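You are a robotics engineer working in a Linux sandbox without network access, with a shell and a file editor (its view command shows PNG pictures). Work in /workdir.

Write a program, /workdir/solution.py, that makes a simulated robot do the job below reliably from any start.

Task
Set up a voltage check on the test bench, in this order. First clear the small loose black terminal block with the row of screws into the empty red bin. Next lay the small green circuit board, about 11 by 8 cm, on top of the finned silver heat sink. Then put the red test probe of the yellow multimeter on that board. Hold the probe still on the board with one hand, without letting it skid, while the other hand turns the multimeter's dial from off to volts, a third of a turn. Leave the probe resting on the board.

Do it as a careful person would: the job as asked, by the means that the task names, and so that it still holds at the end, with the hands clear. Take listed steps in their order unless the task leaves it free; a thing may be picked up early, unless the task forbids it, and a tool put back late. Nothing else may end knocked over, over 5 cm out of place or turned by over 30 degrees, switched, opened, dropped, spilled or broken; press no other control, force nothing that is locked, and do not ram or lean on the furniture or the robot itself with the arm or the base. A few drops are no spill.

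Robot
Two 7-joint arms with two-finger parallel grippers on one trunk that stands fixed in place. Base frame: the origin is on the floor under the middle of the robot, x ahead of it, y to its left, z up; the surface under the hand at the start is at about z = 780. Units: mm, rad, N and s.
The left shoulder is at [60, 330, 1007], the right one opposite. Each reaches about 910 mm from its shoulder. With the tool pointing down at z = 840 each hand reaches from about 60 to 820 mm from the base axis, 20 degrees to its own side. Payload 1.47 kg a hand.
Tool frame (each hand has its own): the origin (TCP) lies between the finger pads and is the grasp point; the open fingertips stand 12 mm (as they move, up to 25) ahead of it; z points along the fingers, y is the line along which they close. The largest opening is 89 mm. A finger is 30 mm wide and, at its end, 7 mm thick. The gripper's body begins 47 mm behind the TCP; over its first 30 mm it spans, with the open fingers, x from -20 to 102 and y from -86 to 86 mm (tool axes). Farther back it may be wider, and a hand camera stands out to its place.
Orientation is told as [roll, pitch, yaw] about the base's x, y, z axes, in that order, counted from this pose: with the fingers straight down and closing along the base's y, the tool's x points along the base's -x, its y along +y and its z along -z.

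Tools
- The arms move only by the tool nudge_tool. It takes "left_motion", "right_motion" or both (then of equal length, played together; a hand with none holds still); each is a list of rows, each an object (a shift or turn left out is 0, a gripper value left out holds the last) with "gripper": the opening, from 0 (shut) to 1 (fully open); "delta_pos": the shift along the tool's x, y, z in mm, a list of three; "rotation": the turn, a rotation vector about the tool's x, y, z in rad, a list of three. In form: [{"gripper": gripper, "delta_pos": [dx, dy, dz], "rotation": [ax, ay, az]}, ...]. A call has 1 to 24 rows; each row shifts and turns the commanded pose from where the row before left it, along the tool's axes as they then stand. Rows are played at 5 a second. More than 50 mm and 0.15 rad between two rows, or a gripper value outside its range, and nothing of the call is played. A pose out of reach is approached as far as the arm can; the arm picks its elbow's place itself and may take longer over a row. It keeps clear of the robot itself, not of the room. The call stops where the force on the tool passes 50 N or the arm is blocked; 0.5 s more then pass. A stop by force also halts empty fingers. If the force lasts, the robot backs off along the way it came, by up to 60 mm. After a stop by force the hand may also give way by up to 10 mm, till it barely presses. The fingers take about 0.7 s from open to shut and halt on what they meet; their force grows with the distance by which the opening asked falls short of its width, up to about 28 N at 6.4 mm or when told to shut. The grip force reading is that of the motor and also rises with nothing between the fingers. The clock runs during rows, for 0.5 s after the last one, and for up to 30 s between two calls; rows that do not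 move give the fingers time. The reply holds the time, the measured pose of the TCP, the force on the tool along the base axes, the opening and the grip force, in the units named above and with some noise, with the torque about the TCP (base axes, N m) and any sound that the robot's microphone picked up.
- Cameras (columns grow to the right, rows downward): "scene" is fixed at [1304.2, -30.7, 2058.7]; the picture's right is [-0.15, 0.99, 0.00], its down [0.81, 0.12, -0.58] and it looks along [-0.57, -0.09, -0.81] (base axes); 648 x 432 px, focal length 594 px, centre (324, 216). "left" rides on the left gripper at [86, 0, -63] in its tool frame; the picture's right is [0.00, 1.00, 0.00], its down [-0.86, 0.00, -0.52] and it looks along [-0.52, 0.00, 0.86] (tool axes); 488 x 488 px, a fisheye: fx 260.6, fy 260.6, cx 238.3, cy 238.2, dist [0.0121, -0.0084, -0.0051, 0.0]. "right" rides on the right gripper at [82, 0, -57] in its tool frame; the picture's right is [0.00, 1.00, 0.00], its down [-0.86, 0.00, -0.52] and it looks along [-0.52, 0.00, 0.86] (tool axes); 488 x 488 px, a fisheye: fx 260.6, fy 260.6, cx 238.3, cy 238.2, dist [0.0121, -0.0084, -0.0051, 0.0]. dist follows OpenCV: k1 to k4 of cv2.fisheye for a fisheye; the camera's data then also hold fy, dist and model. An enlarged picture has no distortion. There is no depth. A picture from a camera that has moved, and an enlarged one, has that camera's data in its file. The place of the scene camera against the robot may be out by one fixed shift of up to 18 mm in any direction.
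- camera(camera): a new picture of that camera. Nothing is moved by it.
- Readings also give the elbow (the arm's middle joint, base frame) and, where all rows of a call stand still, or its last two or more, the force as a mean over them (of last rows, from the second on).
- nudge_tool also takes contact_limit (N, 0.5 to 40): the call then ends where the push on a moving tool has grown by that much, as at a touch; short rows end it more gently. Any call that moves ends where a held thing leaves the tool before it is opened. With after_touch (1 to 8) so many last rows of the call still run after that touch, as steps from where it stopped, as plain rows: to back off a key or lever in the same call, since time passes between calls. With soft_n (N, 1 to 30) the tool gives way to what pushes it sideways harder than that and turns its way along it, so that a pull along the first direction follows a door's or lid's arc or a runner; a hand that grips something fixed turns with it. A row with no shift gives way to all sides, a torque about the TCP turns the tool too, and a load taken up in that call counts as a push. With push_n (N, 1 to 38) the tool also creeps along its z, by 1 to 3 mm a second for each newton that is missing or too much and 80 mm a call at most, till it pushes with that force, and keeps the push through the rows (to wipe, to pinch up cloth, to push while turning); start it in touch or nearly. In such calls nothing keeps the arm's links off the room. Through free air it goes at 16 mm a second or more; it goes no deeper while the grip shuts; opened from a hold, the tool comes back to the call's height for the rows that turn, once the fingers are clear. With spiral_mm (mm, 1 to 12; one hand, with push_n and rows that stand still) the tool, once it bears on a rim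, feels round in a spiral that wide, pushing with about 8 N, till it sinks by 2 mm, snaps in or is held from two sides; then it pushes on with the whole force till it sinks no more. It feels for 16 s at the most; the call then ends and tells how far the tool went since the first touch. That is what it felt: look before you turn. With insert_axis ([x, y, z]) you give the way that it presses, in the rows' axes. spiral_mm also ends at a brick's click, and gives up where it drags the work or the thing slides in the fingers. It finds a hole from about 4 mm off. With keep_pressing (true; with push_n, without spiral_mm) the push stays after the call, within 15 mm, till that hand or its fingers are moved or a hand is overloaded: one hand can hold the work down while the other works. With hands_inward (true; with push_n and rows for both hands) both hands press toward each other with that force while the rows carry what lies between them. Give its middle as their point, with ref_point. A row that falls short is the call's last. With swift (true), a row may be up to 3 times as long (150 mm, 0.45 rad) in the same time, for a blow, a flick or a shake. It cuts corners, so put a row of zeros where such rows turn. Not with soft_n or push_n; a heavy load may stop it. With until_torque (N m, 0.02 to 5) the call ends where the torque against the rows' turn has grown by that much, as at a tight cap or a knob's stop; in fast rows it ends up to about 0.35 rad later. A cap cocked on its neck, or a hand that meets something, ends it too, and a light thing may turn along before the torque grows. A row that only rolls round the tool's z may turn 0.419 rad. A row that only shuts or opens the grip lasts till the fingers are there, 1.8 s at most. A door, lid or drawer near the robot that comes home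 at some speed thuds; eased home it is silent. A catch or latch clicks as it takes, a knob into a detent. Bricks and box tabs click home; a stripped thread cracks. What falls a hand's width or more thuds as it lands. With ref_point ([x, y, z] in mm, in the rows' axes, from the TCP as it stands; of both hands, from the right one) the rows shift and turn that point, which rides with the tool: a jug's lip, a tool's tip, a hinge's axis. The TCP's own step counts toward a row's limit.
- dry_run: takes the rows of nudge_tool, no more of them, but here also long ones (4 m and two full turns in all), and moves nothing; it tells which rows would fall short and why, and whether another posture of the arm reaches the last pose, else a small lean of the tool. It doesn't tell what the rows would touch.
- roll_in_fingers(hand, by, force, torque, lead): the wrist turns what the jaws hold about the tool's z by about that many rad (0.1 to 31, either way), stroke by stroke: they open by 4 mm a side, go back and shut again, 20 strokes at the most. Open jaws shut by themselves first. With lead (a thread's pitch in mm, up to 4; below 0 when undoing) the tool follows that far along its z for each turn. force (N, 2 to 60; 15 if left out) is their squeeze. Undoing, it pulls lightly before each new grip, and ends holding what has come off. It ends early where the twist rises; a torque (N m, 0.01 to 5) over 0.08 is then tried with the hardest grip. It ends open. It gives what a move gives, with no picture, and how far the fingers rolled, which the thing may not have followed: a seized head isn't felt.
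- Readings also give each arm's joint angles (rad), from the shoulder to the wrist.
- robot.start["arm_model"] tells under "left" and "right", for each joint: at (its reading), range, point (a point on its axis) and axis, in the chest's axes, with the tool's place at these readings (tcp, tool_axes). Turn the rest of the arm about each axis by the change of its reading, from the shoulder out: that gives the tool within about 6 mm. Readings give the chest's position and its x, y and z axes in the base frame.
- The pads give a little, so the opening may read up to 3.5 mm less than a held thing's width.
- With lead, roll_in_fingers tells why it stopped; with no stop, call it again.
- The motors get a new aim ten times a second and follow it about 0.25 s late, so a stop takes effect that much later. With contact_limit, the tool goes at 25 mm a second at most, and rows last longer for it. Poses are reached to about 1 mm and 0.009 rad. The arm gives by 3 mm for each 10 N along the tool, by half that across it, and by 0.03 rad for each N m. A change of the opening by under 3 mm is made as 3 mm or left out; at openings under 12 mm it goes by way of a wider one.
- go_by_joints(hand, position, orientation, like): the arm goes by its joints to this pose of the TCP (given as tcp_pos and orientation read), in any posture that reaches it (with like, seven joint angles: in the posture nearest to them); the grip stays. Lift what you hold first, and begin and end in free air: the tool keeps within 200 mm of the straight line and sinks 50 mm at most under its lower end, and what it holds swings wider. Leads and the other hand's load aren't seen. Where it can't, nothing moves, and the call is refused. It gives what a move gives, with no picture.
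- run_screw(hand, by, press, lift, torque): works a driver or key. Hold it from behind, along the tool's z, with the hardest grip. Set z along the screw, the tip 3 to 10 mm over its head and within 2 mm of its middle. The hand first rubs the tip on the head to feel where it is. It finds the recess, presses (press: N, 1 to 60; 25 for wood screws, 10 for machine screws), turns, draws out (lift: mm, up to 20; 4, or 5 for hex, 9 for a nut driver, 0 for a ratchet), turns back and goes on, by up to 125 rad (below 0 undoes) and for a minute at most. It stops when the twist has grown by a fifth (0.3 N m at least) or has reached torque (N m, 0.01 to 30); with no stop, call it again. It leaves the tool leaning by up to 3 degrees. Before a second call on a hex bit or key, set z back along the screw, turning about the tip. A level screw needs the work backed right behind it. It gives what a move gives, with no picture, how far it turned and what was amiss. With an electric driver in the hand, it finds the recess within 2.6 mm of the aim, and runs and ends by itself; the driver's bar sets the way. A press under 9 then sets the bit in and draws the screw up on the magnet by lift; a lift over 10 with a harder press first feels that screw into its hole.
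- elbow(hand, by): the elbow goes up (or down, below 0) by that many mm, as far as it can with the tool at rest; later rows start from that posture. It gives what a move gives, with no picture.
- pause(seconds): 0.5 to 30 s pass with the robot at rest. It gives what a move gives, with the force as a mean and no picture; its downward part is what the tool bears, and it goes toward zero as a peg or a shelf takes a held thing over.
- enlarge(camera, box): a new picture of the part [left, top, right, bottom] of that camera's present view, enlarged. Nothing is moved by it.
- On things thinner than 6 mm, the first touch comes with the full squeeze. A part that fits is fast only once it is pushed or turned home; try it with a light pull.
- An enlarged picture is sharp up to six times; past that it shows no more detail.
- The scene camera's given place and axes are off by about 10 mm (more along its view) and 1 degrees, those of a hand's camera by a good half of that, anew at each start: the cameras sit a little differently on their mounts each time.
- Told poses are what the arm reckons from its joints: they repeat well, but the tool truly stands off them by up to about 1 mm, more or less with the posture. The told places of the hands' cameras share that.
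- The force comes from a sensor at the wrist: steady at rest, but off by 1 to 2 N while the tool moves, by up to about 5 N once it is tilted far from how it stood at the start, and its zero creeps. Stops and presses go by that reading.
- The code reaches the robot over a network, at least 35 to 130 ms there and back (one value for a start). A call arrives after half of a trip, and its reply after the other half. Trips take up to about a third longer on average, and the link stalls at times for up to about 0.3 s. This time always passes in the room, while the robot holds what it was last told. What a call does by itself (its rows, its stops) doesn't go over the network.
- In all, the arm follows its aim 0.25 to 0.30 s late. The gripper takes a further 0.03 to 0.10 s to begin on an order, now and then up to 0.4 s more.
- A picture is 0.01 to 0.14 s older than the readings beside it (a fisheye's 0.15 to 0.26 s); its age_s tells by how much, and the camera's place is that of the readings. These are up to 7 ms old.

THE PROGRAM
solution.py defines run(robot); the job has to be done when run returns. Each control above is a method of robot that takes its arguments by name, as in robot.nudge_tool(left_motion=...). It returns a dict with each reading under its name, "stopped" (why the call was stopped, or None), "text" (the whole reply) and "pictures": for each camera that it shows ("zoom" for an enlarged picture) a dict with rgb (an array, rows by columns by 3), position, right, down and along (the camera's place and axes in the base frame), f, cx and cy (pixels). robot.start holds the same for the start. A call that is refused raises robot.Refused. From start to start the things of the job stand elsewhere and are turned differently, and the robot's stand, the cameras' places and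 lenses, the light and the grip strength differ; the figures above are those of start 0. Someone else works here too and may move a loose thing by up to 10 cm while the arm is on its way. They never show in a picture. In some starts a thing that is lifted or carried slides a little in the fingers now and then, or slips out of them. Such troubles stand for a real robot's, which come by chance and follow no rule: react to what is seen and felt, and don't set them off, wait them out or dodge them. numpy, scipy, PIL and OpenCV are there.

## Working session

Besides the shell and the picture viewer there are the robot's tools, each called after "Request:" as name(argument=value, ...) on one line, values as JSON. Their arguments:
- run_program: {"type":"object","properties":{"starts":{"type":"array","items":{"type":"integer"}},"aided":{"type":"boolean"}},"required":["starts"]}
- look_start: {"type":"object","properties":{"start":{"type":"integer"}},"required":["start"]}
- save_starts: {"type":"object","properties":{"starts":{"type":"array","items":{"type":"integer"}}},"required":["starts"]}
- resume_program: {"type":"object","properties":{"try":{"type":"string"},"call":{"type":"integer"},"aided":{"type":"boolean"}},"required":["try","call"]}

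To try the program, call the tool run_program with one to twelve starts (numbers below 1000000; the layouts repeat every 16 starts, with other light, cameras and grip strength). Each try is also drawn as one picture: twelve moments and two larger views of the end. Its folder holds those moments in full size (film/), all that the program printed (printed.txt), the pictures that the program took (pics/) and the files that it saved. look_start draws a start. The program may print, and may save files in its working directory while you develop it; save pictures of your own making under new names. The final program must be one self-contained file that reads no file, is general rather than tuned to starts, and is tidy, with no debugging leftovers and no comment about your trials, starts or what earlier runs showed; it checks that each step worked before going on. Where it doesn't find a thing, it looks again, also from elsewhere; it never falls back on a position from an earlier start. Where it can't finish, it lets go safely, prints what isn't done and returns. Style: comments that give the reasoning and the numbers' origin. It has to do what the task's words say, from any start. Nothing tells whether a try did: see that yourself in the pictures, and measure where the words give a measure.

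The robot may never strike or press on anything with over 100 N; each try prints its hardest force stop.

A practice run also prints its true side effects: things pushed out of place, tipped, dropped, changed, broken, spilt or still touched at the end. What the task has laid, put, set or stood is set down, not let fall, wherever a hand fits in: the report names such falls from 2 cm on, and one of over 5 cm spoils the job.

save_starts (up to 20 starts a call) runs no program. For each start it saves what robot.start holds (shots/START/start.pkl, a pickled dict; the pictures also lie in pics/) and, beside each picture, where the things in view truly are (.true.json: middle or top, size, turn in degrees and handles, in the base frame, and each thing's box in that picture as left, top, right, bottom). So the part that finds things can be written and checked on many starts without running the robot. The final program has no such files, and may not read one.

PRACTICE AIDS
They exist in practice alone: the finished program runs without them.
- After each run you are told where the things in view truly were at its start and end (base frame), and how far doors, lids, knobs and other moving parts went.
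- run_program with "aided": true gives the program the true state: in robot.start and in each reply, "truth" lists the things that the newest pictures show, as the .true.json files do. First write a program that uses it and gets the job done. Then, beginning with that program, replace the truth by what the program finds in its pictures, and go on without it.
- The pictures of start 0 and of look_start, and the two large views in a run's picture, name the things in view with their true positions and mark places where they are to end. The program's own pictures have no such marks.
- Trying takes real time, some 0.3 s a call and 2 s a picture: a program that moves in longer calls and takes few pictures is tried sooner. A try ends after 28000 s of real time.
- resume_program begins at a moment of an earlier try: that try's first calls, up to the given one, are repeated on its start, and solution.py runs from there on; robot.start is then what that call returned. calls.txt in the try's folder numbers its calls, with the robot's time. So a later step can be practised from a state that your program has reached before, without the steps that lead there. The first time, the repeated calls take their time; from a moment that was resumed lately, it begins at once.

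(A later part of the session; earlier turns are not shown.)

```bash
cd /workdir && cat src/a_head.py src/b_camera.py src/c_gripper.py src/d_things.py
```

```text
"""Voltage check on the test bench: block into the bin, board onto the heat sink,
red probe onto the board, and the dial to volts while the probe is held there.

Units are mm, N and degrees unless a name says otherwise; places are in the base frame.
"""
from collections import Counter
from dataclasses import dataclass, replace
from functools import cache, cached_property
from itertools import combinations, product

import cv2
import numpy as np
from scipy import ndimage, optimize
from scipy.spatial.transform import Rotation

BENCH = 780.0  # height of the bench top, from the robot's description


# ----------------------------------------------------------------------------- cameras

FISHEYE_EDGE = 1.05  # rad off its axis; the image circle ends just beyond


class Grid:
    """A level raster over the bench: rows run along x, columns along y."""

    def __init__(self, low, high, step):
        self.low, self.step = np.array(low, float), step
        axes = [np.arange(a, b, step) for a, b in zip(low, high)]
        self.xy = np.stack(np.meshgrid(*axes, indexing="ij"), -1).astype(np.float32)
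        self.shape = self.xy.shape[:2]

    def at(self, z):
        return np.dstack([self.xy, np.full(self.shape, z, np.float32)])

    def cell(self, xy):
        return (np.asarray(xy)[..., :2] - self.low) / self.step

    def place(self, cell):
        return self.low + np.asarray(cell) * self.step


class View:
    """One picture of a hand camera. `mount` is that camera's correction, shared by all its
    pictures: a shift (mm) and a rotation vector (rad) in the camera's axes. `load` is the
    thing in the hand, if any."""

    def __init__(self, picture, mount, tcp, tool_axes, opening, load=None):
        self.rgb = np.ascontiguousarray(picture["rgb"])
        self.mount, self.tcp, self.tool_axes, self.opening, self.load = mount, tcp, tool_axes, opening, load
        self.told_place = np.array(picture["position"], float)
        told = np.column_stack([picture[k] for k in ("right", "down", "along")])
        self.told_axes = Rotation.from_matrix(told).as_matrix()
        self.focal = np.array([picture["f"], picture.get("fy", picture["f"])])
        self.centre = np.array([picture["cx"], picture["cy"]])
        self.dist = picture["dist"] if picture.get("model") == "fisheye" else None

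    def pose(self, mount=None):
        mount = self.mount if mount is None else mount
        return (self.told_place + self.told_axes @ mount[:3],
                self.told_axes @ Rotation.from_rotvec(mount[3:]).as_matrix())

    def spread(self, angle):
        """How far from the picture's centre a ray at that angle lands, in focal lengths."""
        return np.tan(angle) if self.dist is None else angle * np.polyval([*self.dist[::-1], 1], angle ** 2)

    def project(self, points):
        """Pixels (column, row) of base-frame points."""
        place, axes = self.pose()
        q = (points - place) @ axes
        radius = np.hypot(q[..., 0], q[..., 1]) + 1e-9
        angle = np.arctan2(radius, q[..., 2])
        spread = self.spread(np.minimum(angle, 1.4))
        return (self.centre + self.focal * q[..., :2] * (spread / radius)[..., None]).astype(np.float32)

    def sample(self, image, points):
        """Values of a per-pixel image at base-frame points; zero outside the picture."""
        pixels = self.project(points).reshape(-1, 2)
        width = min(len(pixels), 4096)  # remap takes its list in the shape of a picture
        values = cv2.remap(image, np.resize(pixels, (-(-len(pixels) // width), width, 2)), None, cv2.INTER_LINEAR)
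        return values.reshape(-1, *image.shape[2:])[:len(pixels)].reshape(points.shape[:-1] + image.shape[2:])

    @cached_property
    def rays(self):
        """Direction of every second pixel, in the camera's axes."""
        rows, cols = self.rgb.shape[:2]
        flat = (np.dstack(np.meshgrid(np.arange(0, cols, 2), np.arange(0, rows, 2))) + 0.5 - self.centre) / self.focal
        spread = np.linalg.norm(flat, axis=-1) + 1e-9
        angles = np.linspace(0, 1.4, 141)
        angle = np.interp(spread, self.spread(angles), angles)
        return np.dstack([flat * (np.sin(angle) / spread)[..., None], np.cos(angle)])

    def per_pixel(self, per_ray):
        return cv2.resize(per_ray.astype(np.float32), self.rgb.shape[1::-1], interpolation=cv2.INTER_NEAREST)

    def misses(self, boxes, origin, axes, margin):
        """1 for the pixels that look past all these boxes, which are given in that frame."""
        eye, eye_axes = self.pose()
        eye, inverse, past = (eye - origin) @ axes, 1 / (self.rays @ (eye_axes.T @ axes) + 1e-12), True
        for low, high in boxes:
            a, b = (low - margin - eye) * inverse, (high + margin - eye) * inverse
            past &= np.maximum(np.minimum(a, b).max(-1), 0) > np.maximum(a, b).min(-1)
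        return self.per_pixel(past)

    def beside(self, thing, margin=5):
        """1 for the pixels that look past a thing."""
        return self.misses([thing.kind.box], thing.foot, thing.axes, margin)

    @cached_property
    def clear(self):
        """1 where the picture shows the room, 0 where the camera's own gripper or its load is."""
        return (self.per_pixel(self.rays[..., 2] > np.cos(FISHEYE_EDGE)) * (self.beside(self.load) if self.load else 1)
                * self.misses(gripper_boxes(self.opening, with_camera=False), self.tcp, self.tool_axes, 1))

    @cached_property
    def colours(self):
        """The colour classes as layers, and `clear` as the last one."""
        return np.dstack(colour_maps(self.rgb) + [self.clear]).astype(np.float32)


def fit_fingers(views):
    """Shifts the mount till the open fingers' known outline lies on their outline in the
    pictures. Returns the contrast found along it (about 0.5 when it fits)."""
    edges = [((-12, 44.4, 10.4), (10, 44.4, 10.4), (0, 0, 1)),  # from, to, outward; tool axes
             ((-15.3, 44.4, -22), (-15.3, 44.4, 8), (-1, 0, 0)),
             ((15, 51.6, -4), (15, 51.6, 8), (0, 1, 0)),
             ((15, 52.9, -25), (15, 52.9, -9), (0, 1, 0)),
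             ((15, 46.5, 10.2), (15, 50, 10.2), (0, 0, 1))]
    view, mirrors = views[0], np.array([[[1, 1, 1]], [[1, -1, 1]]])
    outline = (np.vstack([np.linspace(a, b, 8) for a, b, _ in edges]) * mirrors).reshape(-1, 3)
    outward = (np.repeat([n for _, _, n in edges], 8, axis=0) * mirrors).reshape(-1, 3)
    outline, outward = view.tcp + outline @ view.tool_axes.T, outward @ view.tool_axes.T
    # The black fingers stay put in every picture while the room behind them changes.
    light = np.mean([v.rgb.max(-1) for v in views], 0).astype(np.float32)
    light = np.minimum(light / np.median(light), 1)

    def contrast(shift, image, gap):
        view.mount[:3] = shift
        return float(np.mean(view.sample(image, outline + gap * outward) - view.sample(image, outline - gap * outward)))

    blurred = cv2.GaussianBlur(light, (0, 0), 3)
    steps = np.arange(-15, 16, 3.0)
    shift = max(product(steps, steps, steps), key=lambda s: contrast(s, blurred, 3))
    for image, gap in ((blurred, 2.5), (cv2.GaussianBlur(light, (0, 0), 1), 0.8)):
        shift = climb(lambda s: contrast(s, image, gap), shift, [gap] * 3)
    return contrast(shift, light, 2.5)


def climb(score, start, steps):
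    """The nearest maximum of `score`, sought with first steps of the given sizes."""
    simplex = np.vstack([np.zeros(len(steps)), np.eye(len(steps))])
    found = optimize.minimize(lambda u: -score(start + u * steps), simplex[0], method="Nelder-Mead",
                              options=dict(initial_simplex=simplex, xatol=0.03, fatol=1e-4))
    return start + found.x * steps


def match_on_bench(first, second, grid, reach):
    """Places where two views, both laid flat on the bench plane, show the same detail."""
    flats, masks = [], []
    for view in (first, second):
        grey = cv2.cvtColor(view.rgb, cv2.COLOR_RGB2GRAY).astype(np.float32)
        flat = view.sample(grey, grid.at(BENCH))
        # Band-pass: grain and glare differ between views, scratches and edges don't.
        flats.append(cv2.GaussianBlur(flat, (0, 0), 0.8) - cv2.GaussianBlur(flat, (0, 0), 4))
        seen = view.sample(view.clear, grid.at(BENCH)) > 0.99
        near = np.linalg.norm(grid.xy - view.pose()[0][:2], axis=-1) < 380
        masks.append(ndimage.binary_erosion(seen & near, iterations=14))
    half = 9
    both = masks[0] & masks[1]
    rim = half + reach + 1
    both[:rim] = both[-rim:] = both[:, :rim] = both[:, -rim:] = False
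    corners = cv2.goodFeaturesToTrack(np.arcsinh(flats[0] / 3), 400, 0.005, 9,
                                      mask=both.astype(np.uint8), blockSize=9)
    pairs = []
    for col, row in np.zeros((0, 2), int) if corners is None else corners[:, 0].astype(int):
        patch = flats[0][row - half:row + half + 1, col - half:col + half + 1]
        area = flats[1][row - rim + 1:row + rim, col - rim + 1:col + rim]
        score = cv2.matchTemplate(area, patch, cv2.TM_CCOEFF_NORMED)
        r, c = np.unravel_index(score.argmax(), score.shape)
        if score[r, c] > 0.72 and 0 < r < 2 * reach and 0 < c < 2 * reach:
            shift = [r - reach + peak_offset(score[r - 1:r + 2, c]),
                     c - reach + peak_offset(score[r, c - 1:c + 2])]
            pairs.append([grid.place([row, col]), grid.place(np.add([row, col], shift))])
    return np.array(pairs).reshape(-1, 2, 2)


def peak_offset(three):
    """Where the parabola through three samples peaks, counted from the middle one."""
    return 0.5 * (three[0] - three[2]) / min(three[0] - 2 * three[1] + three[2], -1e-9)


def calibrate(views, grid):
    """Finds the shared mount correction of a hand's views; False if the fingers don't show.

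    The mount is off by several mm, about as much as the jaws clear the board by. The
    fingers pin the camera near the TCP. Its turn, which counts farther off, follows
    from details on the bench: they must land at the same place from every view.
    """
    mount = views[0].mount
    mount[:] = 0
    if fit_fingers(views) < 0.2:
        return False

    def tcp_seen(guess):
        place, axes = views[0].pose(guess)
        return (views[0].tcp - place) @ axes

    anchor, sights = tcp_seen(mount), []
    for pair in combinations(views, 2):
        spots = match_on_bench(*pair, grid, 9)
        rays = [(np.c_[spots[:, k], np.full(len(spots), BENCH)] - view.pose()[0]) @ view.pose()[1]
                for k, view in enumerate(pair)]
        sights.append((pair, rays))

    def gaps(guess):
        """Per detail, the gap across and along the way that its height would shift it."""
        found = []
        for pair, rays in sights:
            hits, slopes = [], []
            for view, ray in zip(pair, rays):
                place, axes = view.pose(guess)
                ray = ray @ axes.T
                slopes.append(ray[:, :2] / ray[:, 2:])
                hits.append(place[:2] + slopes[-1] * (BENCH - place[2]))
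            way, gap = slopes[0] - slopes[1], hits[0] - hits[1]
            way /= np.linalg.norm(way, axis=1, keepdims=True)
            found += [way[:, 0] * gap[:, 1] - way[:, 1] * gap[:, 0], 0.3 * (way * gap).sum(1)]
        return np.concatenate(found)

    def misfit(guess, scale):
        # Stray matches count little; the fingers are good to 0.3 mm, the mount's turn to 0.008 rad.
        gap = gaps(guess) / scale
        return np.r_[0.5 * np.sign(gap) * np.sqrt(np.log1p(gap ** 2)),
                     (tcp_seen(guess) - anchor) / 0.3, guess[3:] / 0.008]

    for scale in (3, 1):
        mount[:] = optimize.least_squares(misfit, mount.copy(), x_scale=[1] * 3 + [0.01] * 3, args=(scale,)).x
    for view in views:
        view.__dict__.pop("clear", None)
    return True


# ----------------------------------------------------------------------------- the hand's shape

FULL_OPENING = 88.8


def tip_ahead(opening):
    """How far the fingertips stand ahead of the TCP; they swing on 12 to 25 mm arcs."""
    return float(np.interp(opening, [0, 25, 44, 60, 75, FULL_OPENING], [24.2, 24.7, 23.6, 21.2, 17.1, 12.1]))


def gripper_boxes(opening, with_camera=True):
    """The hand as boxes (low corner, high corner) in tool axes, measured from its outline."""
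    tip, gap = tip_ahead(opening), opening / 2
    knuckle = 0.36 * opening + 56
    right_side = [((-15, gap, tip - 8), (15, gap + 7, tip)),
                  ((-15, gap, tip - 42), (15, gap + 8, tip - 8)),
                  ((-9, gap, tip - 42), (9, gap + 14, tip - 8)),
                  ((-15, gap - 3, tip - 52), (15, gap + 22, tip - 42)),
                  ((-15, gap - 12, tip - 62), (15, (gap + 22 + knuckle) / 2, tip - 52)),
                  ((-10, gap - 20, -90), (10, knuckle, tip - 62))]
    boxes = right_side + [((a[0], -b[1], a[2]), (b[0], -a[1], b[2])) for a, b in right_side]
    boxes += [((-21, -53, -80), (21, 53, -47)), ((-36, -54, -250), (34, 54, -80))]
    if with_camera:
        boxes += [((72, -17, -100), (112, 17, -47)), ((30, -8, -135), (80, 8, -85)),
                  ((-62, -55, -125), (-30, 55, -76))]
    return [(np.array(low, float), np.array(high, float)) for low, high in boxes]


def box_surface(low, high, step):
    """Points at most `step` apart all over a box's faces."""
    axes = [np.linspace(a, b, max(2, int(np.ceil((b - a) / step)) + 1)) for a, b in zip(low, high)]
    points = np.stack(np.meshgrid(*axes, indexing="ij"), -1).reshape(-1, 3)
    return points[((points == low) | (points == high)).any(1)]


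@cache
def hand_surface(opening):
    """Points on the part of the hand that can meet things on the bench, in tool axes."""
    points = np.vstack([box_surface(low, high, 6 if high[2] > -45 else 10) for low, high in gripper_boxes(opening)])
    return points[points[:, 2] > -190]


# ----------------------------------------------------------------------------- finding things

GREEN, RED, YELLOW, BLUE, PALE, DARK, LIGHT = range(7)


def ramp(value, zero, one):
    return np.clip((value - zero) / (one - zero), 0, 1)


def colour_maps(rgb):
    """How much each pixel is of each colour class, 0 to 1. Hues are ratios and lightness is
    counted against the bench's own green, so exposure and colour cast hardly matter."""
    r, g, b = cv2.split(cv2.GaussianBlur(rgb.astype(np.float32), (0, 0), 0.8))
    top = np.maximum(np.maximum(r, g), b)
    over_red, over_blue = (g - r) / (top + 20), (g - b) / (top + 20)
    bench = (over_red > 0.2) & (over_blue > 0.1)
    light = top / (np.median(g[bench]) if bench.sum() > 500 else 120)
    green = ramp(over_red, 0.10, 0.26) * ramp(over_blue, 0.0, 0.08)
    red = ramp(over_red, -0.18, -0.42) * ramp(over_blue, 0.25, 0.15)
    return [green, red,
            ramp(over_blue, 0.14, 0.30) * ramp(over_red, 0.12, -0.04) * ramp(over_red, -0.55, -0.40),
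            ramp(over_blue, -0.10, -0.28),
            ramp(np.maximum(np.abs(over_red), np.abs(over_blue)), 0.24, 0.09) * ramp(light, 0.55, 0.95),
            ramp(light, 0.95, 0.6) * (1 - green) * (1 - red),
            ramp(np.log2(light + 0.01), -1.2, 1.0)]


@dataclass(frozen=True)
class Cue:
    """Points of a thing (x along it, z up from its foot) that show a colour, and points next
    to them that don't. Where the side walls have that colour too, `walls` gives each point's
    outward direction: seen from that side, the outline runs along the foot instead of the top.
    `strict` weighs the colour against the thing where it shows outside."""
    colour: int
    inside: np.ndarray
    outside: np.ndarray
    weight: float = 1.0
    walls: np.ndarray = None
    strict: float = 1.0


def rim(x, y, z, length, width, gap, count):
    """Points along a rectangle's sides, `gap` outside of them, with their outward directions."""
    along = np.linspace(-0.42, 0.42, count)
    across = np.linspace(-0.3, 0.3, max(1, round(count * width / length)) + 1)
    points = np.array([(t * length, side * (width / 2 + gap), 0, side) for side in (-1, 1) for t in along]
                      + [(side * (length / 2 + gap), t * width, side, 0) for side in (-1, 1) for t in across])
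    return np.c_[points[:, :2] + (x, y), np.full(len(points), z)], points[:, 2:]


def patch(colour, x, y, z, length, width, gap, weight=1.0, count=6, solid=False, strict=1.0):
    """A rectangle of one colour on a different ground; `solid` if its sides share the colour."""
    inside, outward = rim(x, y, z, length, width, -min(gap, 0.3 * width), count)
    return Cue(colour, inside, rim(x, y, z, length, width, gap, count)[0], weight, outward if solid else None, strict)


def stripe(colour, start, end, z, beside, weight):
    """A thin line of one colour along a thing's axis, with none of it `beside` mm to each side."""
    inside = np.array([(x, 0, z) for x in np.linspace(start, end, 4)] * 2)
    return Cue(colour, inside, inside + np.repeat([(0, beside, 0), (0, -beside, 0)], 4, axis=0), weight)


def swapped(cue):
    """The same outline where the colour is that of the ground."""
    return replace(cue, inside=cue.outside, outside=cue.inside)


# The looks of the things; all sizes are measured from the hand cameras' pictures.

def block_cues(gap):
    """Three brass plates in a black body."""
    plates = [patch(YELLOW, x, 0, 16.5, 15, 25, gap + 1, 0.5, 3) for x in (-22, 0, 22)]
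    return plates + [patch(DARK, 0, 0, 23.5, 68, 27, gap, 1.5, solid=True)]


def board_cues(gap):
    """The board is green on green, so it is known by its parts: cans, relays and a white box."""
    cans = [patch(PALE, x, y, 20, 8, 8, gap, 0.5, 2) for x, y in ((-38, 21.5), (-19, -21), (19.5, 21.5), (39.5, 21.5))]
    relays = [patch(PALE, x, y, 15, 16, 7.5, gap, 1, 3) for x, y in ((-19, 0.5), (-19, 21), (0.5, -20.5))]
    return cans + relays + [patch(BLUE, 0, 21, 15, 15, 7, gap, 1.5, 3), patch(YELLOW, 38.5, 0.5, 15, 14, 7, gap, 1.5, 3),
                            patch(PALE, 37, -25, 20, 29, 17, gap, 1.5, 4)]


def sink_cues(gap):
    return [patch(PALE, 0, 0, 36, 110, 70, gap, 2, 8), swapped(patch(GREEN, 0, 0, 36, 110, 70, gap, 1, 8))]


def bin_cues(gap):
    """A red box whose front wall is cut down to 42 mm."""
    cue = patch(RED, 0, 0, 75, 240, 160, gap, 1, 12, solid=True)
    for points in (cue.inside, cue.outside):
        points[cue.walls[:, 0] > 0, 2] = 42
    return [cue]


def probe_cues(gap):
    """Both edges have to show, or one edge of any wide red thing would pass for half a probe.
    Its x points to the metal tip, which is neither green nor red; the lead leaves the other end."""
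    shoulders = np.array([(end, side, 0) for end in (-1, 1) for side in (-1, 1)])
    behind = np.array([(x, y, 6) for x in (-47, -51) for y in np.linspace(-5, 5, 5)])
    return [patch(RED, 0, 0, 7, 86, 13.5, gap, 1, 10, strict=2),
            Cue(RED, shoulders * (43 - gap, 4.5, 0) + (0, 0, 7), shoulders * (43 + gap, 4.5, 0) + (0, 0, 7), 0.25),
            Cue(RED, behind, behind * (-1, 1, 1), 0.12),
            *(swapped(stripe(colour, 50, 66, 7, 5, 0.05)) for colour in (GREEN, RED))]


def meter_cues(gap):
    return [swapped(patch(YELLOW, 0, 0, 42, 159, 77, min(gap, 3), 2, 10)), patch(LIGHT, 52, 0, 42, 32, 63, gap),
            swapped(patch(LIGHT, DIAL_OFFSET, 0, 55, 36, 36, gap + 4, 0.5))]


@dataclass(frozen=True)
class Kind:
    """A kind of thing: its box, its looks, the least match that counts as found (about midway
    between true and false likenesses), and after how many degrees it looks the same."""
    name: str
    size: tuple
    cues: object = None
    least: float = 0.0
    period: int = 360
    nose: float = 0.0  # what sticks out beyond the box, along its x

    @property
    def box(self):
        length, width, height = self.size
        return np.array([-length / 2, -width / 2, 0]), np.array([length / 2 + self.nose, width / 2, height])


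DIAL_OFFSET = -15.0  # the dial's axis along the meter, whose x points to its display
BLOCK = Kind("terminal block", (70, 30, 24), block_cues, 0.3, 180)
BIN = Kind("red bin", (240, 160, 75), bin_cues, 0.45)
BOARD = Kind("circuit board", (110, 75, 20), board_cues, 0.33)
SINK = Kind("heat sink", (110, 70, 36), sink_cues, 0.5, 180)
PROBE = Kind("red probe", (86, 13.5, 13.5), probe_cues, 0.4, nose=27)
METER = Kind("multimeter", (180, 94, 42), meter_cues, 0.35)


def direction(degrees):
    return np.array([np.cos(np.radians(degrees)), np.sin(np.radians(degrees)), 0])


def wrap(degrees, period=360):
    return (degrees + period / 2) % period - period / 2


@dataclass(frozen=True)
class Thing:
    """A thing lying level: the middle of its foot, the heading of its x, how well it matched
    its looks, what share of them the pictures showed, and points of its lead, if it has one."""
    kind: Kind
    foot: np.ndarray
    heading: float
    match: float = 0.0
    seen: float = 0.0
    lead: np.ndarray = None

    @property
    def axes(self):
        return np.column_stack([direction(self.heading), direction(self.heading + 90), (0, 0, 1)])

    @property
    def top(self):
        return self.foot[2] + self.kind.size[2]

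    def world(self, points):
        return self.foot + np.asarray(points, float) @ self.axes.T

    def local(self, points):
        return (points - self.foot) @ self.axes

    def covers(self, points, margin):
        """Which points lie over or under it, with its outline grown by `margin`."""
        low, high = self.kind.box
        flat = self.local(points)[..., :2]
        return ((flat > low[:2] - margin) & (flat < high[:2] + margin)).all(-1)


class Template:
    """A kind's cues as one weighted list of points. Edges are tested at several `gaps` (mm)
    at once, which makes the match peak at the true pose instead of being flat around it."""

    def __init__(self, kind, gaps):
        cues = [cue for gap in gaps for cue in kind.cues(gap)]
        counts = [len(cue.inside) for cue in cues]
        self.points = np.array([np.vstack([getattr(cue, side) for cue in cues]) for side in ("inside", "outside")])
        self.walls = np.vstack([np.zeros((len(cue.inside), 2)) if cue.walls is None else cue.walls for cue in cues])
        self.colour = np.repeat([cue.colour for cue in cues], counts)
        self.strict = np.repeat([cue.strict for cue in cues], counts)
        self.weight = np.repeat([cue.weight / len(cue.inside) for cue in cues], counts) / sum(cue.weight for cue in cues)

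    def rate(self, thing, views):
        """`thing` with its match: 1 for a perfect likeness, 0 for none or where no view shows it."""
        found, seen = 0, 0
        for view in views:
            eye = thing.local(view.pose()[0])
            points = self.points.copy()
            points[:, ((eye[:2] - points[0, :, :2]) * self.walls).sum(1) > 0, 2] = 0
            values = view.sample(view.colours, thing.world(points))
            shown = values[:, np.arange(len(self.colour)), self.colour]
            trust = values[..., -1].min(0) * (300 / np.linalg.norm(eye)) ** 3  # near views are sharper
            found, seen = found + trust * (shown[0] - self.strict * shown[1]), seen + trust
        weight = self.weight / np.maximum(seen, 0.1)
        return replace(thing, match=float(weight @ found), seen=float(weight @ seen))


def refine(thing, views, reach=6):
    """The best match within about `reach` mm of `thing`, first on wide edges and then on narrow ones."""
    def posed(guess):
        return replace(thing, foot=np.array([guess[0], guess[1], thing.foot[2]]), heading=guess[2])

    guess = np.array([*thing.foot[:2], thing.heading])
    for widest in (reach, 3):
        template, step = Template(thing.kind, np.linspace(0.2, 1, 4) * widest), widest / 2
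        guess = climb(lambda g: template.rate(posed(g), views).match, guess, [step, step, 120 * step / thing.kind.size[0]])
    return Template(thing.kind, [3]).rate(posed(guess), views)


def search(kind, views, grid, level):
    """The best few places in `grid` for a thing of this kind that stands at height `level`.

    The views are laid flat at the thing's height and its template is slid over them. That
    smears a tall thing by about a fifth of its height, so its edges start that wide.
    """
    smear = max(4, kind.size[2] / 5)
    template = Template(kind, [smear])
    plane = grid.at(level + np.average(template.points[0, :, 2], weights=template.weight))
    found, seen = 0, 0
    for view in views:
        values = view.sample(view.colours, plane)
        trust = values[..., -1:] * (300 / np.linalg.norm(plane - view.pose()[0], axis=-1, keepdims=True)) ** 3
        found, seen = found + trust * values, seen + trust
    colours = cv2.GaussianBlur((found / np.maximum(seen, 0.1)).astype(np.float32), (0, 0), smear / grid.step / 2)
    half = int(np.linalg.norm(template.points[..., :2], axis=-1).max() / grid.step) + 2
    headings = np.arange(0, kind.period, min(10, np.degrees(2 * smear / grid.step / half)))
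    scores = np.zeros((len(headings), *grid.shape), np.float32)
    for score, heading in zip(scores, headings):
        cells = (Thing(kind, np.zeros(3), heading).world(template.points)[..., :2] / grid.step).round().astype(int) + half
        for colour in set(template.colour):
            kernel, own = np.zeros((2 * half + 1,) * 2, np.float32), template.colour == colour
            for side, weight in enumerate((template.weight, -template.weight * template.strict)):
                np.add.at(kernel, tuple(cells[side, own].T), weight[own])
            score += cv2.filter2D(np.ascontiguousarray(colours[..., colour]), -1, kernel, borderType=cv2.BORDER_CONSTANT)
    best, things = scores.max(0), []
    for _ in range(3):
        cell = np.unravel_index(best.argmax(), best.shape)
        foot, heading = np.array([*grid.place(cell), level]), headings[scores[:, cell[0], cell[1]].argmax()]
        ends = [refine(Thing(kind, foot, heading + turn), views, 1.5 * smear) for turn in range(0, kind.period, 180)]
        things.append(max(ends, key=lambda thing: thing.match))
        best[np.linalg.norm(grid.xy - foot[:2], axis=-1) < 0.4 * kind.size[0]] = -9
    return sorted(things, key=lambda thing: -thing.match)


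def lead_near(probe, view, red_bin):
    """Points of the red lead, 1.5 mm apart, within 80 mm of the probe's middle."""
    points = Grid(probe.foot[:2] - 80, probe.foot[:2] + 80, 1.5).at(probe.foot[2] + 5)
    red = view.colours[..., RED] * view.clear * view.beside(red_bin) * view.beside(probe, 2)
    return points[view.sample(red, points) > 0.5]
```

```bash
cd /workdir && cat src/e_clutter.py src/f_arm.py src/g_plan.py
```

```text
# ----------------------------------------------------------------------------- what is in the way

AREA = Grid((270, -840), (990, 510), 3)  # all that the hands can reach, and a hand's width more
BIN_WALL, BIN_FLOOR = 6.0, 4.0


class Clutter:
    """What else stands on the bench, found by carving a lattice of points: where a picture
    shows bare bench, the whole ray to it is empty. A point that was never cleared is solid
    once enough pictures showed something there that no known thing accounts for."""
    LAYER, LAYERS = 6, 25  # up to 150 mm, which the hands stay above when they travel

    def __init__(self, views):
        green = np.max([view.sample(view.colours[..., GREEN] * view.clear, AREA.at(BENCH)) for view in views], 0)
        self.front_edge = AREA.xy[np.argmax(green.mean(1) > 0.3), 0, 0]
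        points = np.vstack([AREA.at(BENCH + (k + 0.5) * self.LAYER).reshape(-1, 3) for k in range(self.LAYERS)])
        self.points = points[points[:, 0] > self.front_edge]
        self.sightings = np.zeros(len(self.points), np.int8)

    def carve(self, view, things):
        # One pixel of margin, and near rays only, so that small camera errors don't eat thin things.
        bare, red = (cv2.erode(view.colours[..., colour] * view.clear, np.ones((3, 3))) for colour in (GREEN, RED))
        strange = np.prod([view.beside(thing) for thing in things] + [view.clear, 1 - view.colours[..., GREEN]], axis=0)
        eye = view.pose()[0]
        near = np.flatnonzero(np.linalg.norm(self.points - eye.astype(np.float32), axis=1) < 560)
        points = self.points[near]
        bare, red, strange = view.sample(np.dstack([bare, red, strange]), points).T > 0.8
        # A ray that passes the bench's front edge shows the floor, which is nothing strange.
        landing = eye[0] + (points[:, 0] - eye[0]) * (eye[2] - BENCH) / np.maximum(eye[2] - points[:, 2], 1)
        self.sightings[near] += strange & (landing > self.front_edge + 10)
        empty = near[bare | (red & (points[:, 2] > BENCH + BIN.size[2]))]  # no red thing tops the bin
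        self.points, self.sightings = np.delete(self.points, empty, 0), np.delete(self.sightings, empty)

    def relief(self, things):
        """The heights of all that is solid, with these known things put in as their boxes."""
        # The higher a point, the likelier it is that rays to unrelated things cross there.
        points = self.points[self.sightings > np.digitize(self.points[:, 2] - BENCH, [12, 70])]
        solid = np.zeros((*AREA.shape, self.LAYERS), bool)
        solid[(*AREA.cell(points).round().astype(int).T, ((points[:, 2] - BENCH) / self.LAYER).astype(int))] = True
        # Such crossings are specks that hang in the air; real things are large or stand on the bench.
        lumps, _ = ndimage.label(solid)
        real = np.bincount(lumps.ravel()) > 800
        real[lumps[..., 0]] = True
        heights = ((solid & real[lumps]) * np.arange(1, self.LAYERS + 1)).max(-1) * np.float32(self.LAYER)
        # What is low and under 12 mm wide is a lead: it gives way, so it counts as one layer only.
        leads = (heights <= 30) & (ndimage.grey_opening(heights, 4) < heights)
        heights[leads] = np.maximum(ndimage.grey_opening(heights, 4), self.LAYER)[leads]
        for thing in things:
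            inside = thing.covers(AREA.at(0), 0)
            if thing.kind is BIN:
                inside &= ~thing.covers(AREA.at(0), -BIN_WALL)
            heights[inside] = np.maximum(heights[inside], thing.top - BENCH)
        return Relief(heights.astype(np.float32))


class Relief:
    """A height map, grown by several margins, that tells how crowded a place is. Since it has
    no overhangs, whatever fits at a place can also go straight up from there."""
    PRICES = {0: 8.0, 3: 3.0, 6: 1.5, 12: 0.7, 21: 0.2}  # margin: cost of cutting well into it

    def __init__(self, heights):
        layers = []
        for margin in self.PRICES:
            size = 2 * round(margin / AREA.step) + 1
            grown = cv2.dilate(heights, cv2.getStructuringElement(cv2.MORPH_ELLIPSE, (size, size)))
            layers.append(BENCH + grown + margin / 2 * (grown > Clutter.LAYER))  # leads give way and need no headroom
        self.grown = np.dstack(layers)

    def depths(self, points):
        """Per margin, how far the deepest of the points lies under the map."""
        cells = np.clip(AREA.cell(points).round().astype(int), 0, np.subtract(AREA.shape, 1))
        return (self.grown[cells[:, 0], cells[:, 1]] - points[:, 2:]).max(0)

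    def crowding(self, points):
        return float(ramp(self.depths(points), 0, 15) @ list(self.PRICES.values()))


# ----------------------------------------------------------------------------- moving an arm

UP = np.array([0.0, 0.0, 1.0])
STILL = {"delta_pos": [0, 0, 0]}  # a row that doesn't move
FINGERS_DOWN = np.diag([-1.0, 1.0, -1.0])  # the tool's axes at zero roll, pitch and yaw


class Setback(Exception):
    """A step went wrong; it may be tried again."""


@dataclass(frozen=True)
class Pose:
    """A pose of the TCP whose closing line is level. `lean` tips the fingers toward the
    side of the camera, which raises the camera and draws the wrist back the other way."""
    place: np.ndarray
    yaw: float
    lean: float = 0.0

    @cached_property
    def axes(self):
        return Rotation.from_euler("ZY", [self.yaw, self.lean], degrees=True).as_matrix() @ FINGERS_DOWN

    def moved(self, shift):
        return replace(self, place=self.place + shift)

    def at_height(self, z):
        return self.moved((z - self.place[2]) * UP)

    def hand(self, opening):
        return self.place + hand_surface(opening) @ self.axes.T


class Arm:
    """One arm with its hand and camera. Each move starts from the measured pose, so errors don't add up."""

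    def __init__(self, robot, hand):
        self.robot, self.hand, self.reply = robot, hand, robot.start
        self.side = 1 if hand == "left" else -1
        self.shoulder = np.array([60.0, 330.0 * self.side, 1007.0])
        self.home = Pose(np.array([460.0, 350.0 if hand == "left" else -480.0, 1060.0]), 60 * self.side)
        self.mount, self.calibrated = np.zeros(6), False
        self.last_view = None
        self.grip = None  # how it holds its load, while it has one

    def read(self, name):
        return np.array(self.reply[f"{self.hand}_{name}"], float)

    @property
    def axes(self):
        return Rotation.from_euler("xyz", self.read("orientation")).as_matrix() @ FINGERS_DOWN

    @property
    def pose(self):
        yaw, lean, _ = Rotation.from_matrix(self.axes @ FINGERS_DOWN).as_euler("ZYX", degrees=True)
        return Pose(self.read("tcp_pos"), yaw, lean)

    @property
    def opening(self):
        return float(self.read("opening"))

    def bearing(self, pose):
        x, y, _ = pose.place - self.shoulder
        return np.degrees(np.arctan2(y, x))

    def twist(self, pose):
        """The yaw counted outward from the arm's own plane. The last joint allows 5 to 355
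        with the elbow up, and some 30 less as the elbow swings out."""
        return self.side * (pose.yaw - self.bearing(pose)) % 360

    def yaw_change(self, start, goal):
        """The turn between two poses, the way round that the last joint allows."""
        return self.side * (self.twist(goal) - self.twist(start)) + self.bearing(goal) - self.bearing(start)

    def strain(self, pose):
        """The cost of coming near the arm's limits, endless beyond them. By the arm model the
        wrist lies 247 mm behind the TCP and 76 mm off its axis, and gets 649 mm from the shoulder."""
        way = pose.place - 247 * pose.axes[:, 2] - self.shoulder
        along = way @ pose.axes[:, 2]
        stretch = np.hypot(np.sqrt(way @ way - along ** 2) - 76, along)
        off_middle = abs(self.twist(pose) - 175)
        if stretch > 640 or off_middle > 150:
            return np.inf
        return 1.5 * ramp(stretch, 605, 640) + 0.5 * ramp(off_middle, 125, 150)

    def overlooking(self, place, twist):
        """A high pose within reach from which the camera looks down on `place`."""
        pose = Pose(np.array([place[0], place[1], 1010.0]), 0, 15)
        pose = replace(pose, yaw=self.bearing(pose) + self.side * np.clip(twist, 50, 280))
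        while self.strain(pose) > 1 and np.linalg.norm(pose.place - self.shoulder) > 500:
            pose = pose.moved(-10 * direction(self.bearing(pose)))
        return pose

    def shape(self, pose, opening):
        """Points on the hand and its load."""
        return np.vstack([pose.hand(opening)] + ([outline(self.grip.load(pose))] if self.grip else []))

    def between(self, start, goal, step, swing=8):
        """Poses on the straight way to `goal`, at most `step` mm and `swing` degrees apart."""
        shift, turn, lean = goal.place - start.place, self.yaw_change(start, goal), goal.lean - start.lean
        count = max(1, int(np.ceil(max(np.linalg.norm(shift) / step, np.hypot(turn, lean) / swing))))
        return [Pose(start.place + t * shift, start.yaw + t * turn, start.lean + t * lean)
                for t in np.arange(1, count + 1) / count]

    def rows(self, goals, step, swing=8):
        rows, last, axes = [], self.pose, self.axes
        for goal in goals:
            for pose in self.between(last, goal, step, swing):
                rows.append({"delta_pos": ((pose.place - last.place) @ axes).tolist(),
                             "rotation": Rotation.from_matrix(axes.T @ pose.axes).as_rotvec().tolist()})
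                last, axes = pose, pose.axes
        return rows

    def play(self, rows, **options):
        """Plays rows in calls of 24; tells why it stopped, if it did."""
        for first in range(0, len(rows), 24):
            self.reply = self.robot.nudge_tool(**{f"{self.hand}_motion": rows[first:first + 24]}, **options)
            if "left the tool" in (self.reply["stopped"] or ""):
                raise Setback(f"something slipped from the {self.hand} hand")
            if self.reply["stopped"]:
                return self.reply["stopped"]
        return None

    def can_reach(self, *goals):
        reply = self.robot.dry_run(**{f"{self.hand}_motion": self.rows(goals, 250, 60)[:24]})
        return "fall short" not in reply["text"]

    def go(self, *goals, opening=None, step=45):
        """Moves through free air; a last still row lets the lagging arm settle."""
        rows = self.rows(goals, step) + [STILL]
        if opening is not None:
            rows[0]["gripper"] = opening / FULL_OPENING
        stopped = self.play(rows)
        if not stopped and np.linalg.norm(self.pose.place - goals[-1].place) > 2.5:
            stopped = self.play(self.rows(goals[-1:], step) + [STILL])
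        if stopped or np.linalg.norm(self.pose.place - goals[-1].place) > 8:
            raise Setback(f"the {self.hand} arm didn't get where it should ({stopped or 'out of reach'})")

    def feel(self, goal, step):
        """Moves slowly, till 4 N (twice the moving sensor's error) are met; tells whether they were."""
        return bool(self.play(self.rows([goal], step), contact_limit=4))

    def set_fingers(self, opening):
        self.play([{"gripper": opening / FULL_OPENING}, STILL, STILL])

    def unfold(self):
        """Takes the arm home with its elbow up, where all joints are far from their ends."""
        try:
            self.reply = self.robot.go_by_joints(hand=self.hand, position=self.home.place.tolist(),
                                                 orientation=[0, 0, np.radians(self.home.yaw)],
                                                 like=[0, -0.2, 0, 1.9, 0, 1.5, -2.1])
        except self.robot.Refused:
            self.go(self.home)

    def park(self):
        """Up and home. The elbow drifts outward as the arm works; from there a long reach
        would run the shoulder's first joint to its end, so it is put back."""
        if np.linalg.norm(self.pose.place - self.home.place) > 10:
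            self.go(self.pose.at_height(max(self.pose.place[2], 1000)), self.home)
            if abs(self.read("joint angles")[2]) > 0.5:
                self.unfold()

    def view(self, picture):
        return View(picture, self.mount, self.pose.place, self.axes, self.opening, self.grip and self.grip.load(self.pose))

    def look(self):
        self.last_view = self.view(self.robot.camera(camera=self.hand)["pictures"][self.hand])
        return self.last_view

    def look_closely(self, point):
        """An enlarged picture of 100 px around a point of the last one; it is sharp up to six times."""
        view = self.last_view
        column, row = np.clip(view.project(point), 50, min(view.rgb.shape[:2]) - 50).astype(int).tolist()
        box = [column - 50, row - 50, column + 50, row + 50]
        return self.view(self.robot.enlarge(camera=self.hand, box=box)["pictures"]["zoom"])


# ----------------------------------------------------------------------------- choosing grips and places

PAD = 30.0  # a finger's width


@dataclass(frozen=True)
class Grip:
    """A way to hold a kind of thing: the hand's yaw against its heading, the hand's lean, how
    far from its middle the pads sit, and the room that the open jaws leave it. With a `skew`
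    the hand comes down askew, to fit a tight place, and the jaws swing the thing into line."""
    kind: Kind
    turn: float
    lean: float = 0.0
    shift: float = 0.0
    spare: float = 22.0
    skew: float = 0.0

    @property
    def width(self):
        return self.kind.size[0 if self.turn % 180 == 90 else 1]

    @property
    def span(self):
        """How much of the opening the thing takes up before the jaws shut."""
        skew = np.radians(abs(self.skew))
        return self.width / np.cos(skew) + PAD * np.tan(skew)

    @property
    def opening(self):
        return min(FULL_OPENING, round(self.span + self.spare))

    @property
    def release(self):
        """The opening that lets the thing go; by then it lies in line."""
        return replace(self, skew=0).opening

    @property
    def price(self):
        """Upright, square, central grips with room to spare hold best."""
        return abs(self.lean) / 25 + abs(self.skew) / 15 + abs(self.shift) / 35 + (22 - self.opening + self.span) / 15

    @property
    def sole(self):
        """The fingers' height above the thing's foot; less on a thin thing, to get past its widest part."""
        return min(4, self.kind.size[2] / 4)

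    @cached_property
    def contact(self):
        """Where the pads' touch begins and ends at half the thing's height, counted from the
        TCP the way that the fingers lean. Leaning pads reach down with one corner only."""
        lean, depth = np.radians(abs(self.lean)), self.kind.size[2] / 2 - self.sole
        first = tip_ahead(self.width) * np.sin(lean) - PAD / 2 * np.cos(lean) - depth * np.tan(lean)
        return first, first + min(PAD / np.cos(lean), 2 * depth / max(np.sin(2 * lean), 1e-9))

    @property
    def overlap(self):
        """How much of the pads' touch lies on the thing."""
        touch = np.ptp(self.contact)
        return min(touch, touch / 2 + self.kind.size[1 if self.turn % 180 == 90 else 0] / 2 - abs(self.shift))

    @cached_property
    def offset(self):
        """The TCP in the thing's frame."""
        lean = np.radians(abs(self.lean))
        height = self.sole + tip_ahead(self.width) * np.cos(lean) + PAD / 2 * np.sin(lean)
        return (self.shift + np.sign(self.lean) * np.mean(self.contact)) * direction(self.turn) + height * UP

    def pose(self, thing):
        """The hand's pose while it holds `thing`."""
        return Pose(thing.world(self.offset), thing.heading + self.turn, self.lean)

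    def load(self, pose):
        """Where the thing is while the hand holds it at `pose`."""
        thing = Thing(self.kind, pose.place, pose.yaw - self.turn)
        return replace(thing, foot=thing.world(-self.offset))

    def taking(self, thing):
        """The hand's pose to take `thing`, which will swing about the pads by the skew."""
        pads = self.shift * direction(self.turn)
        swung = Thing(self.kind, thing.world(pads), thing.heading + self.skew)
        return self.pose(replace(swung, foot=swung.world(-pads)))

    def tangle(self, thing):
        """The cost of getting the thing's lead between the jaws, or less so under a finger.
        A pinched lead springs out and flicks the thing along, and one that passes between
        the fingers winds round them. Beyond the thing's ends it has room."""
        if thing.lead is None:
            return 0.0
        pads = replace(thing, foot=thing.world(self.shift * direction(self.turn)))
        harm = np.where(np.abs(thing.local(thing.lead)[:, 0]) < self.kind.size[0] / 2 + 2, 0.25, 0.02)
        costs = []
        for skew in {0, self.skew}:
            along, across, _ = np.abs(replace(pads, heading=thing.heading + skew).local(thing.lead)).T
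            costs.append(harm @ (ramp(along, PAD / 2 + 6, PAD / 2 - 2) * ramp(across, self.opening / 2 + 12, self.width / 2 + 5)))
        return min(8.0, max(costs))

    def holds(self, opening):
        """The pads give, so the reading may be 3.5 mm short; a little more for noise."""
        return abs(opening - self.width) < 5


@cache
def grips(kind):
    """All grips that leave 5 mm a side and get a fair part of the pads on the thing, cheapest first."""
    choices = product((0, 90, 180, 270), (-20, -10, 0, 10, 17, 24, 30, 36), (0, -12, 12, -24, 24, -34, 34, -43, 43, -48, 48),
                      (22, 12), (0, -15, 15, -30, 30))
    every = [Grip(kind, *choice) for choice in choices]
    return sorted((grip for grip in every if grip.opening - grip.span >= 10 and grip.overlap >= min(kind.size[2] * 0.6, 20)),
                  key=lambda grip: grip.price)


def outline(thing):
    return thing.world(box_surface(*thing.kind.box, 8))


@dataclass(frozen=True)
class Plan:
    cost: float
    arm: Arm
    grip: Grip
    goal: Thing


def hand_cost(arm, pose, opening, relief):
    """The cost of having the hand at a pose, and of looking down at that place from above."""
    strain = max(arm.strain(pose), arm.strain(pose.moved(90 * UP)))
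    return strain if np.isinf(strain) else strain + relief.crowding(pose.hand(opening))


def roomiest(goals, relief):
    """The best 200 goals once the room for the thing itself is priced in.
    A goal is a pair of a price and the thing as it would lie there."""
    goals = [(price + relief.crowding(outline(goal) + 12 * UP), goal) for price, goal in goals]
    return sorted(goals, key=lambda pair: pair[0])[:200]


def rank_goals(arm, grip, start, goals, relief):
    """Plans for setting a thing down that is held with the hand at `start`, cheapest first."""
    plans = []
    for price, goal in goals:
        end = grip.pose(goal)
        cost = price + hand_cost(arm, end, grip.release, relief) + abs(arm.yaw_change(start, end)) / 250
        plans.append(Plan(cost, arm, grip, goal))
    return sorted(plans, key=lambda plan: plan.cost)


def best_plans(arms, thing, goals, relief, failed):
    """The ten cheapest ways to take `thing` and set it down at one of the goals.
    Grips like those of the `failed` plans cost extra."""
    picks, least = [], np.inf
    for grip, arm in product(grips(thing.kind), arms):
        if grip.price > least + 4:
            break
        cost = grip.price + grip.tangle(thing) + hand_cost(arm, grip.taking(thing), grip.opening, relief)
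        cost += sum(1.5 for old in failed if (old.arm, old.grip.turn, old.grip.shift) == (arm, grip.turn, grip.shift))
        picks.append((cost, arm, grip))
        least = min(least, cost)
    goals, plans = roomiest(goals, relief), []
    for cost, arm, grip in sorted(picks, key=lambda pick: pick[0])[:40]:
        if cost >= min((plan.cost for plan in plans), default=np.inf) + 1:
            break
        start = grip.taking(thing)
        for plan in rank_goals(arm, grip, start, goals, relief)[:2]:
            # A goal's heading also tells the way round to it; the other way would wind a lead about the fingers.
            wound = abs(arm.yaw_change(start, grip.pose(plan.goal)) - plan.goal.heading + thing.heading) > 180
            plans.append(replace(plan, cost=cost + plan.cost + 3 * (wound and thing.kind is PROBE)))
    return sorted((plan for plan in plans if np.isfinite(plan.cost)), key=lambda plan: plan.cost)[:10]


def in_bin(things):
    """Places for the block on the bin's floor, the nearer its middle the better."""
    home = things[BIN]
    return [(np.hypot(x / 2, y) / 40, Thing(BLOCK, home.world((x, y, BIN_FLOOR)), home.heading + turn))
            for x, y, turn in product((-50, -25, 0, 25, 50), (-30, -15, 0, 15, 30), range(0, 360, 30))]


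def on_sink(things):
    """Places for the board: centred on the sink, and better along it than across."""
    sink = things[SINK]
    return [(turn % 180 / 45, Thing(BOARD, sink.world((0, 0, SINK.size[2])), sink.heading + turn))
            for turn in range(0, 360, 90)]


def on_board(things):
    """Places for the probe, centred on the board. Its lead comes up over the bench's edge from
    the meter's side; with its rear end pointing there, the lead's pull can't roll or swing it."""
    board = things[BOARD]
    middle = board.world((0, 0, BOARD.size[2]))
    trailing = trailing_heading(things, middle)
    return [(abs(turn) / 200, Thing(PROBE, middle - PROBE.nose / 4 * direction(trailing + turn), trailing + turn))
            for turn in range(-120, 121, 15)]


def trailing_heading(things, place):
    """The heading at which the probe would trail its lead at that place. It is counted on from
    the present one so that the rear end swings toward the side where the lead now runs."""
    probe = things[PROBE]
    ways = [place - things[METER].world((-200, -100, 0))]
    if probe.lead is not None and len(probe.lead):
        back = probe.world((-PROBE.size[0] / 2, 0, 0)) - probe.lead
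        ways.insert(0, back[np.linalg.norm(back, axis=1).argmax()])
    heading = probe.heading
    for x, y, _ in ways:
        heading += wrap(np.degrees(np.arctan2(y, x)) - heading)
    return heading


def on_bench(things, kind, front_edge):
    """Places on the bare bench, well behind its edge, that the right hand reaches upright."""
    places = [np.array([x, y, BENCH]) for x, y in product(np.arange(front_edge + 80, 700, 40), range(-480, 40, 40))]
    if kind is PROBE:
        return [(abs(turn) / 200, Thing(kind, place, trailing_heading(things, place) + turn))
                for place, turn in product(places, range(-60, 61, 30))]
    return [(0.0, Thing(kind, place, heading)) for place, heading in product(places, range(0, 360, 60))]
```

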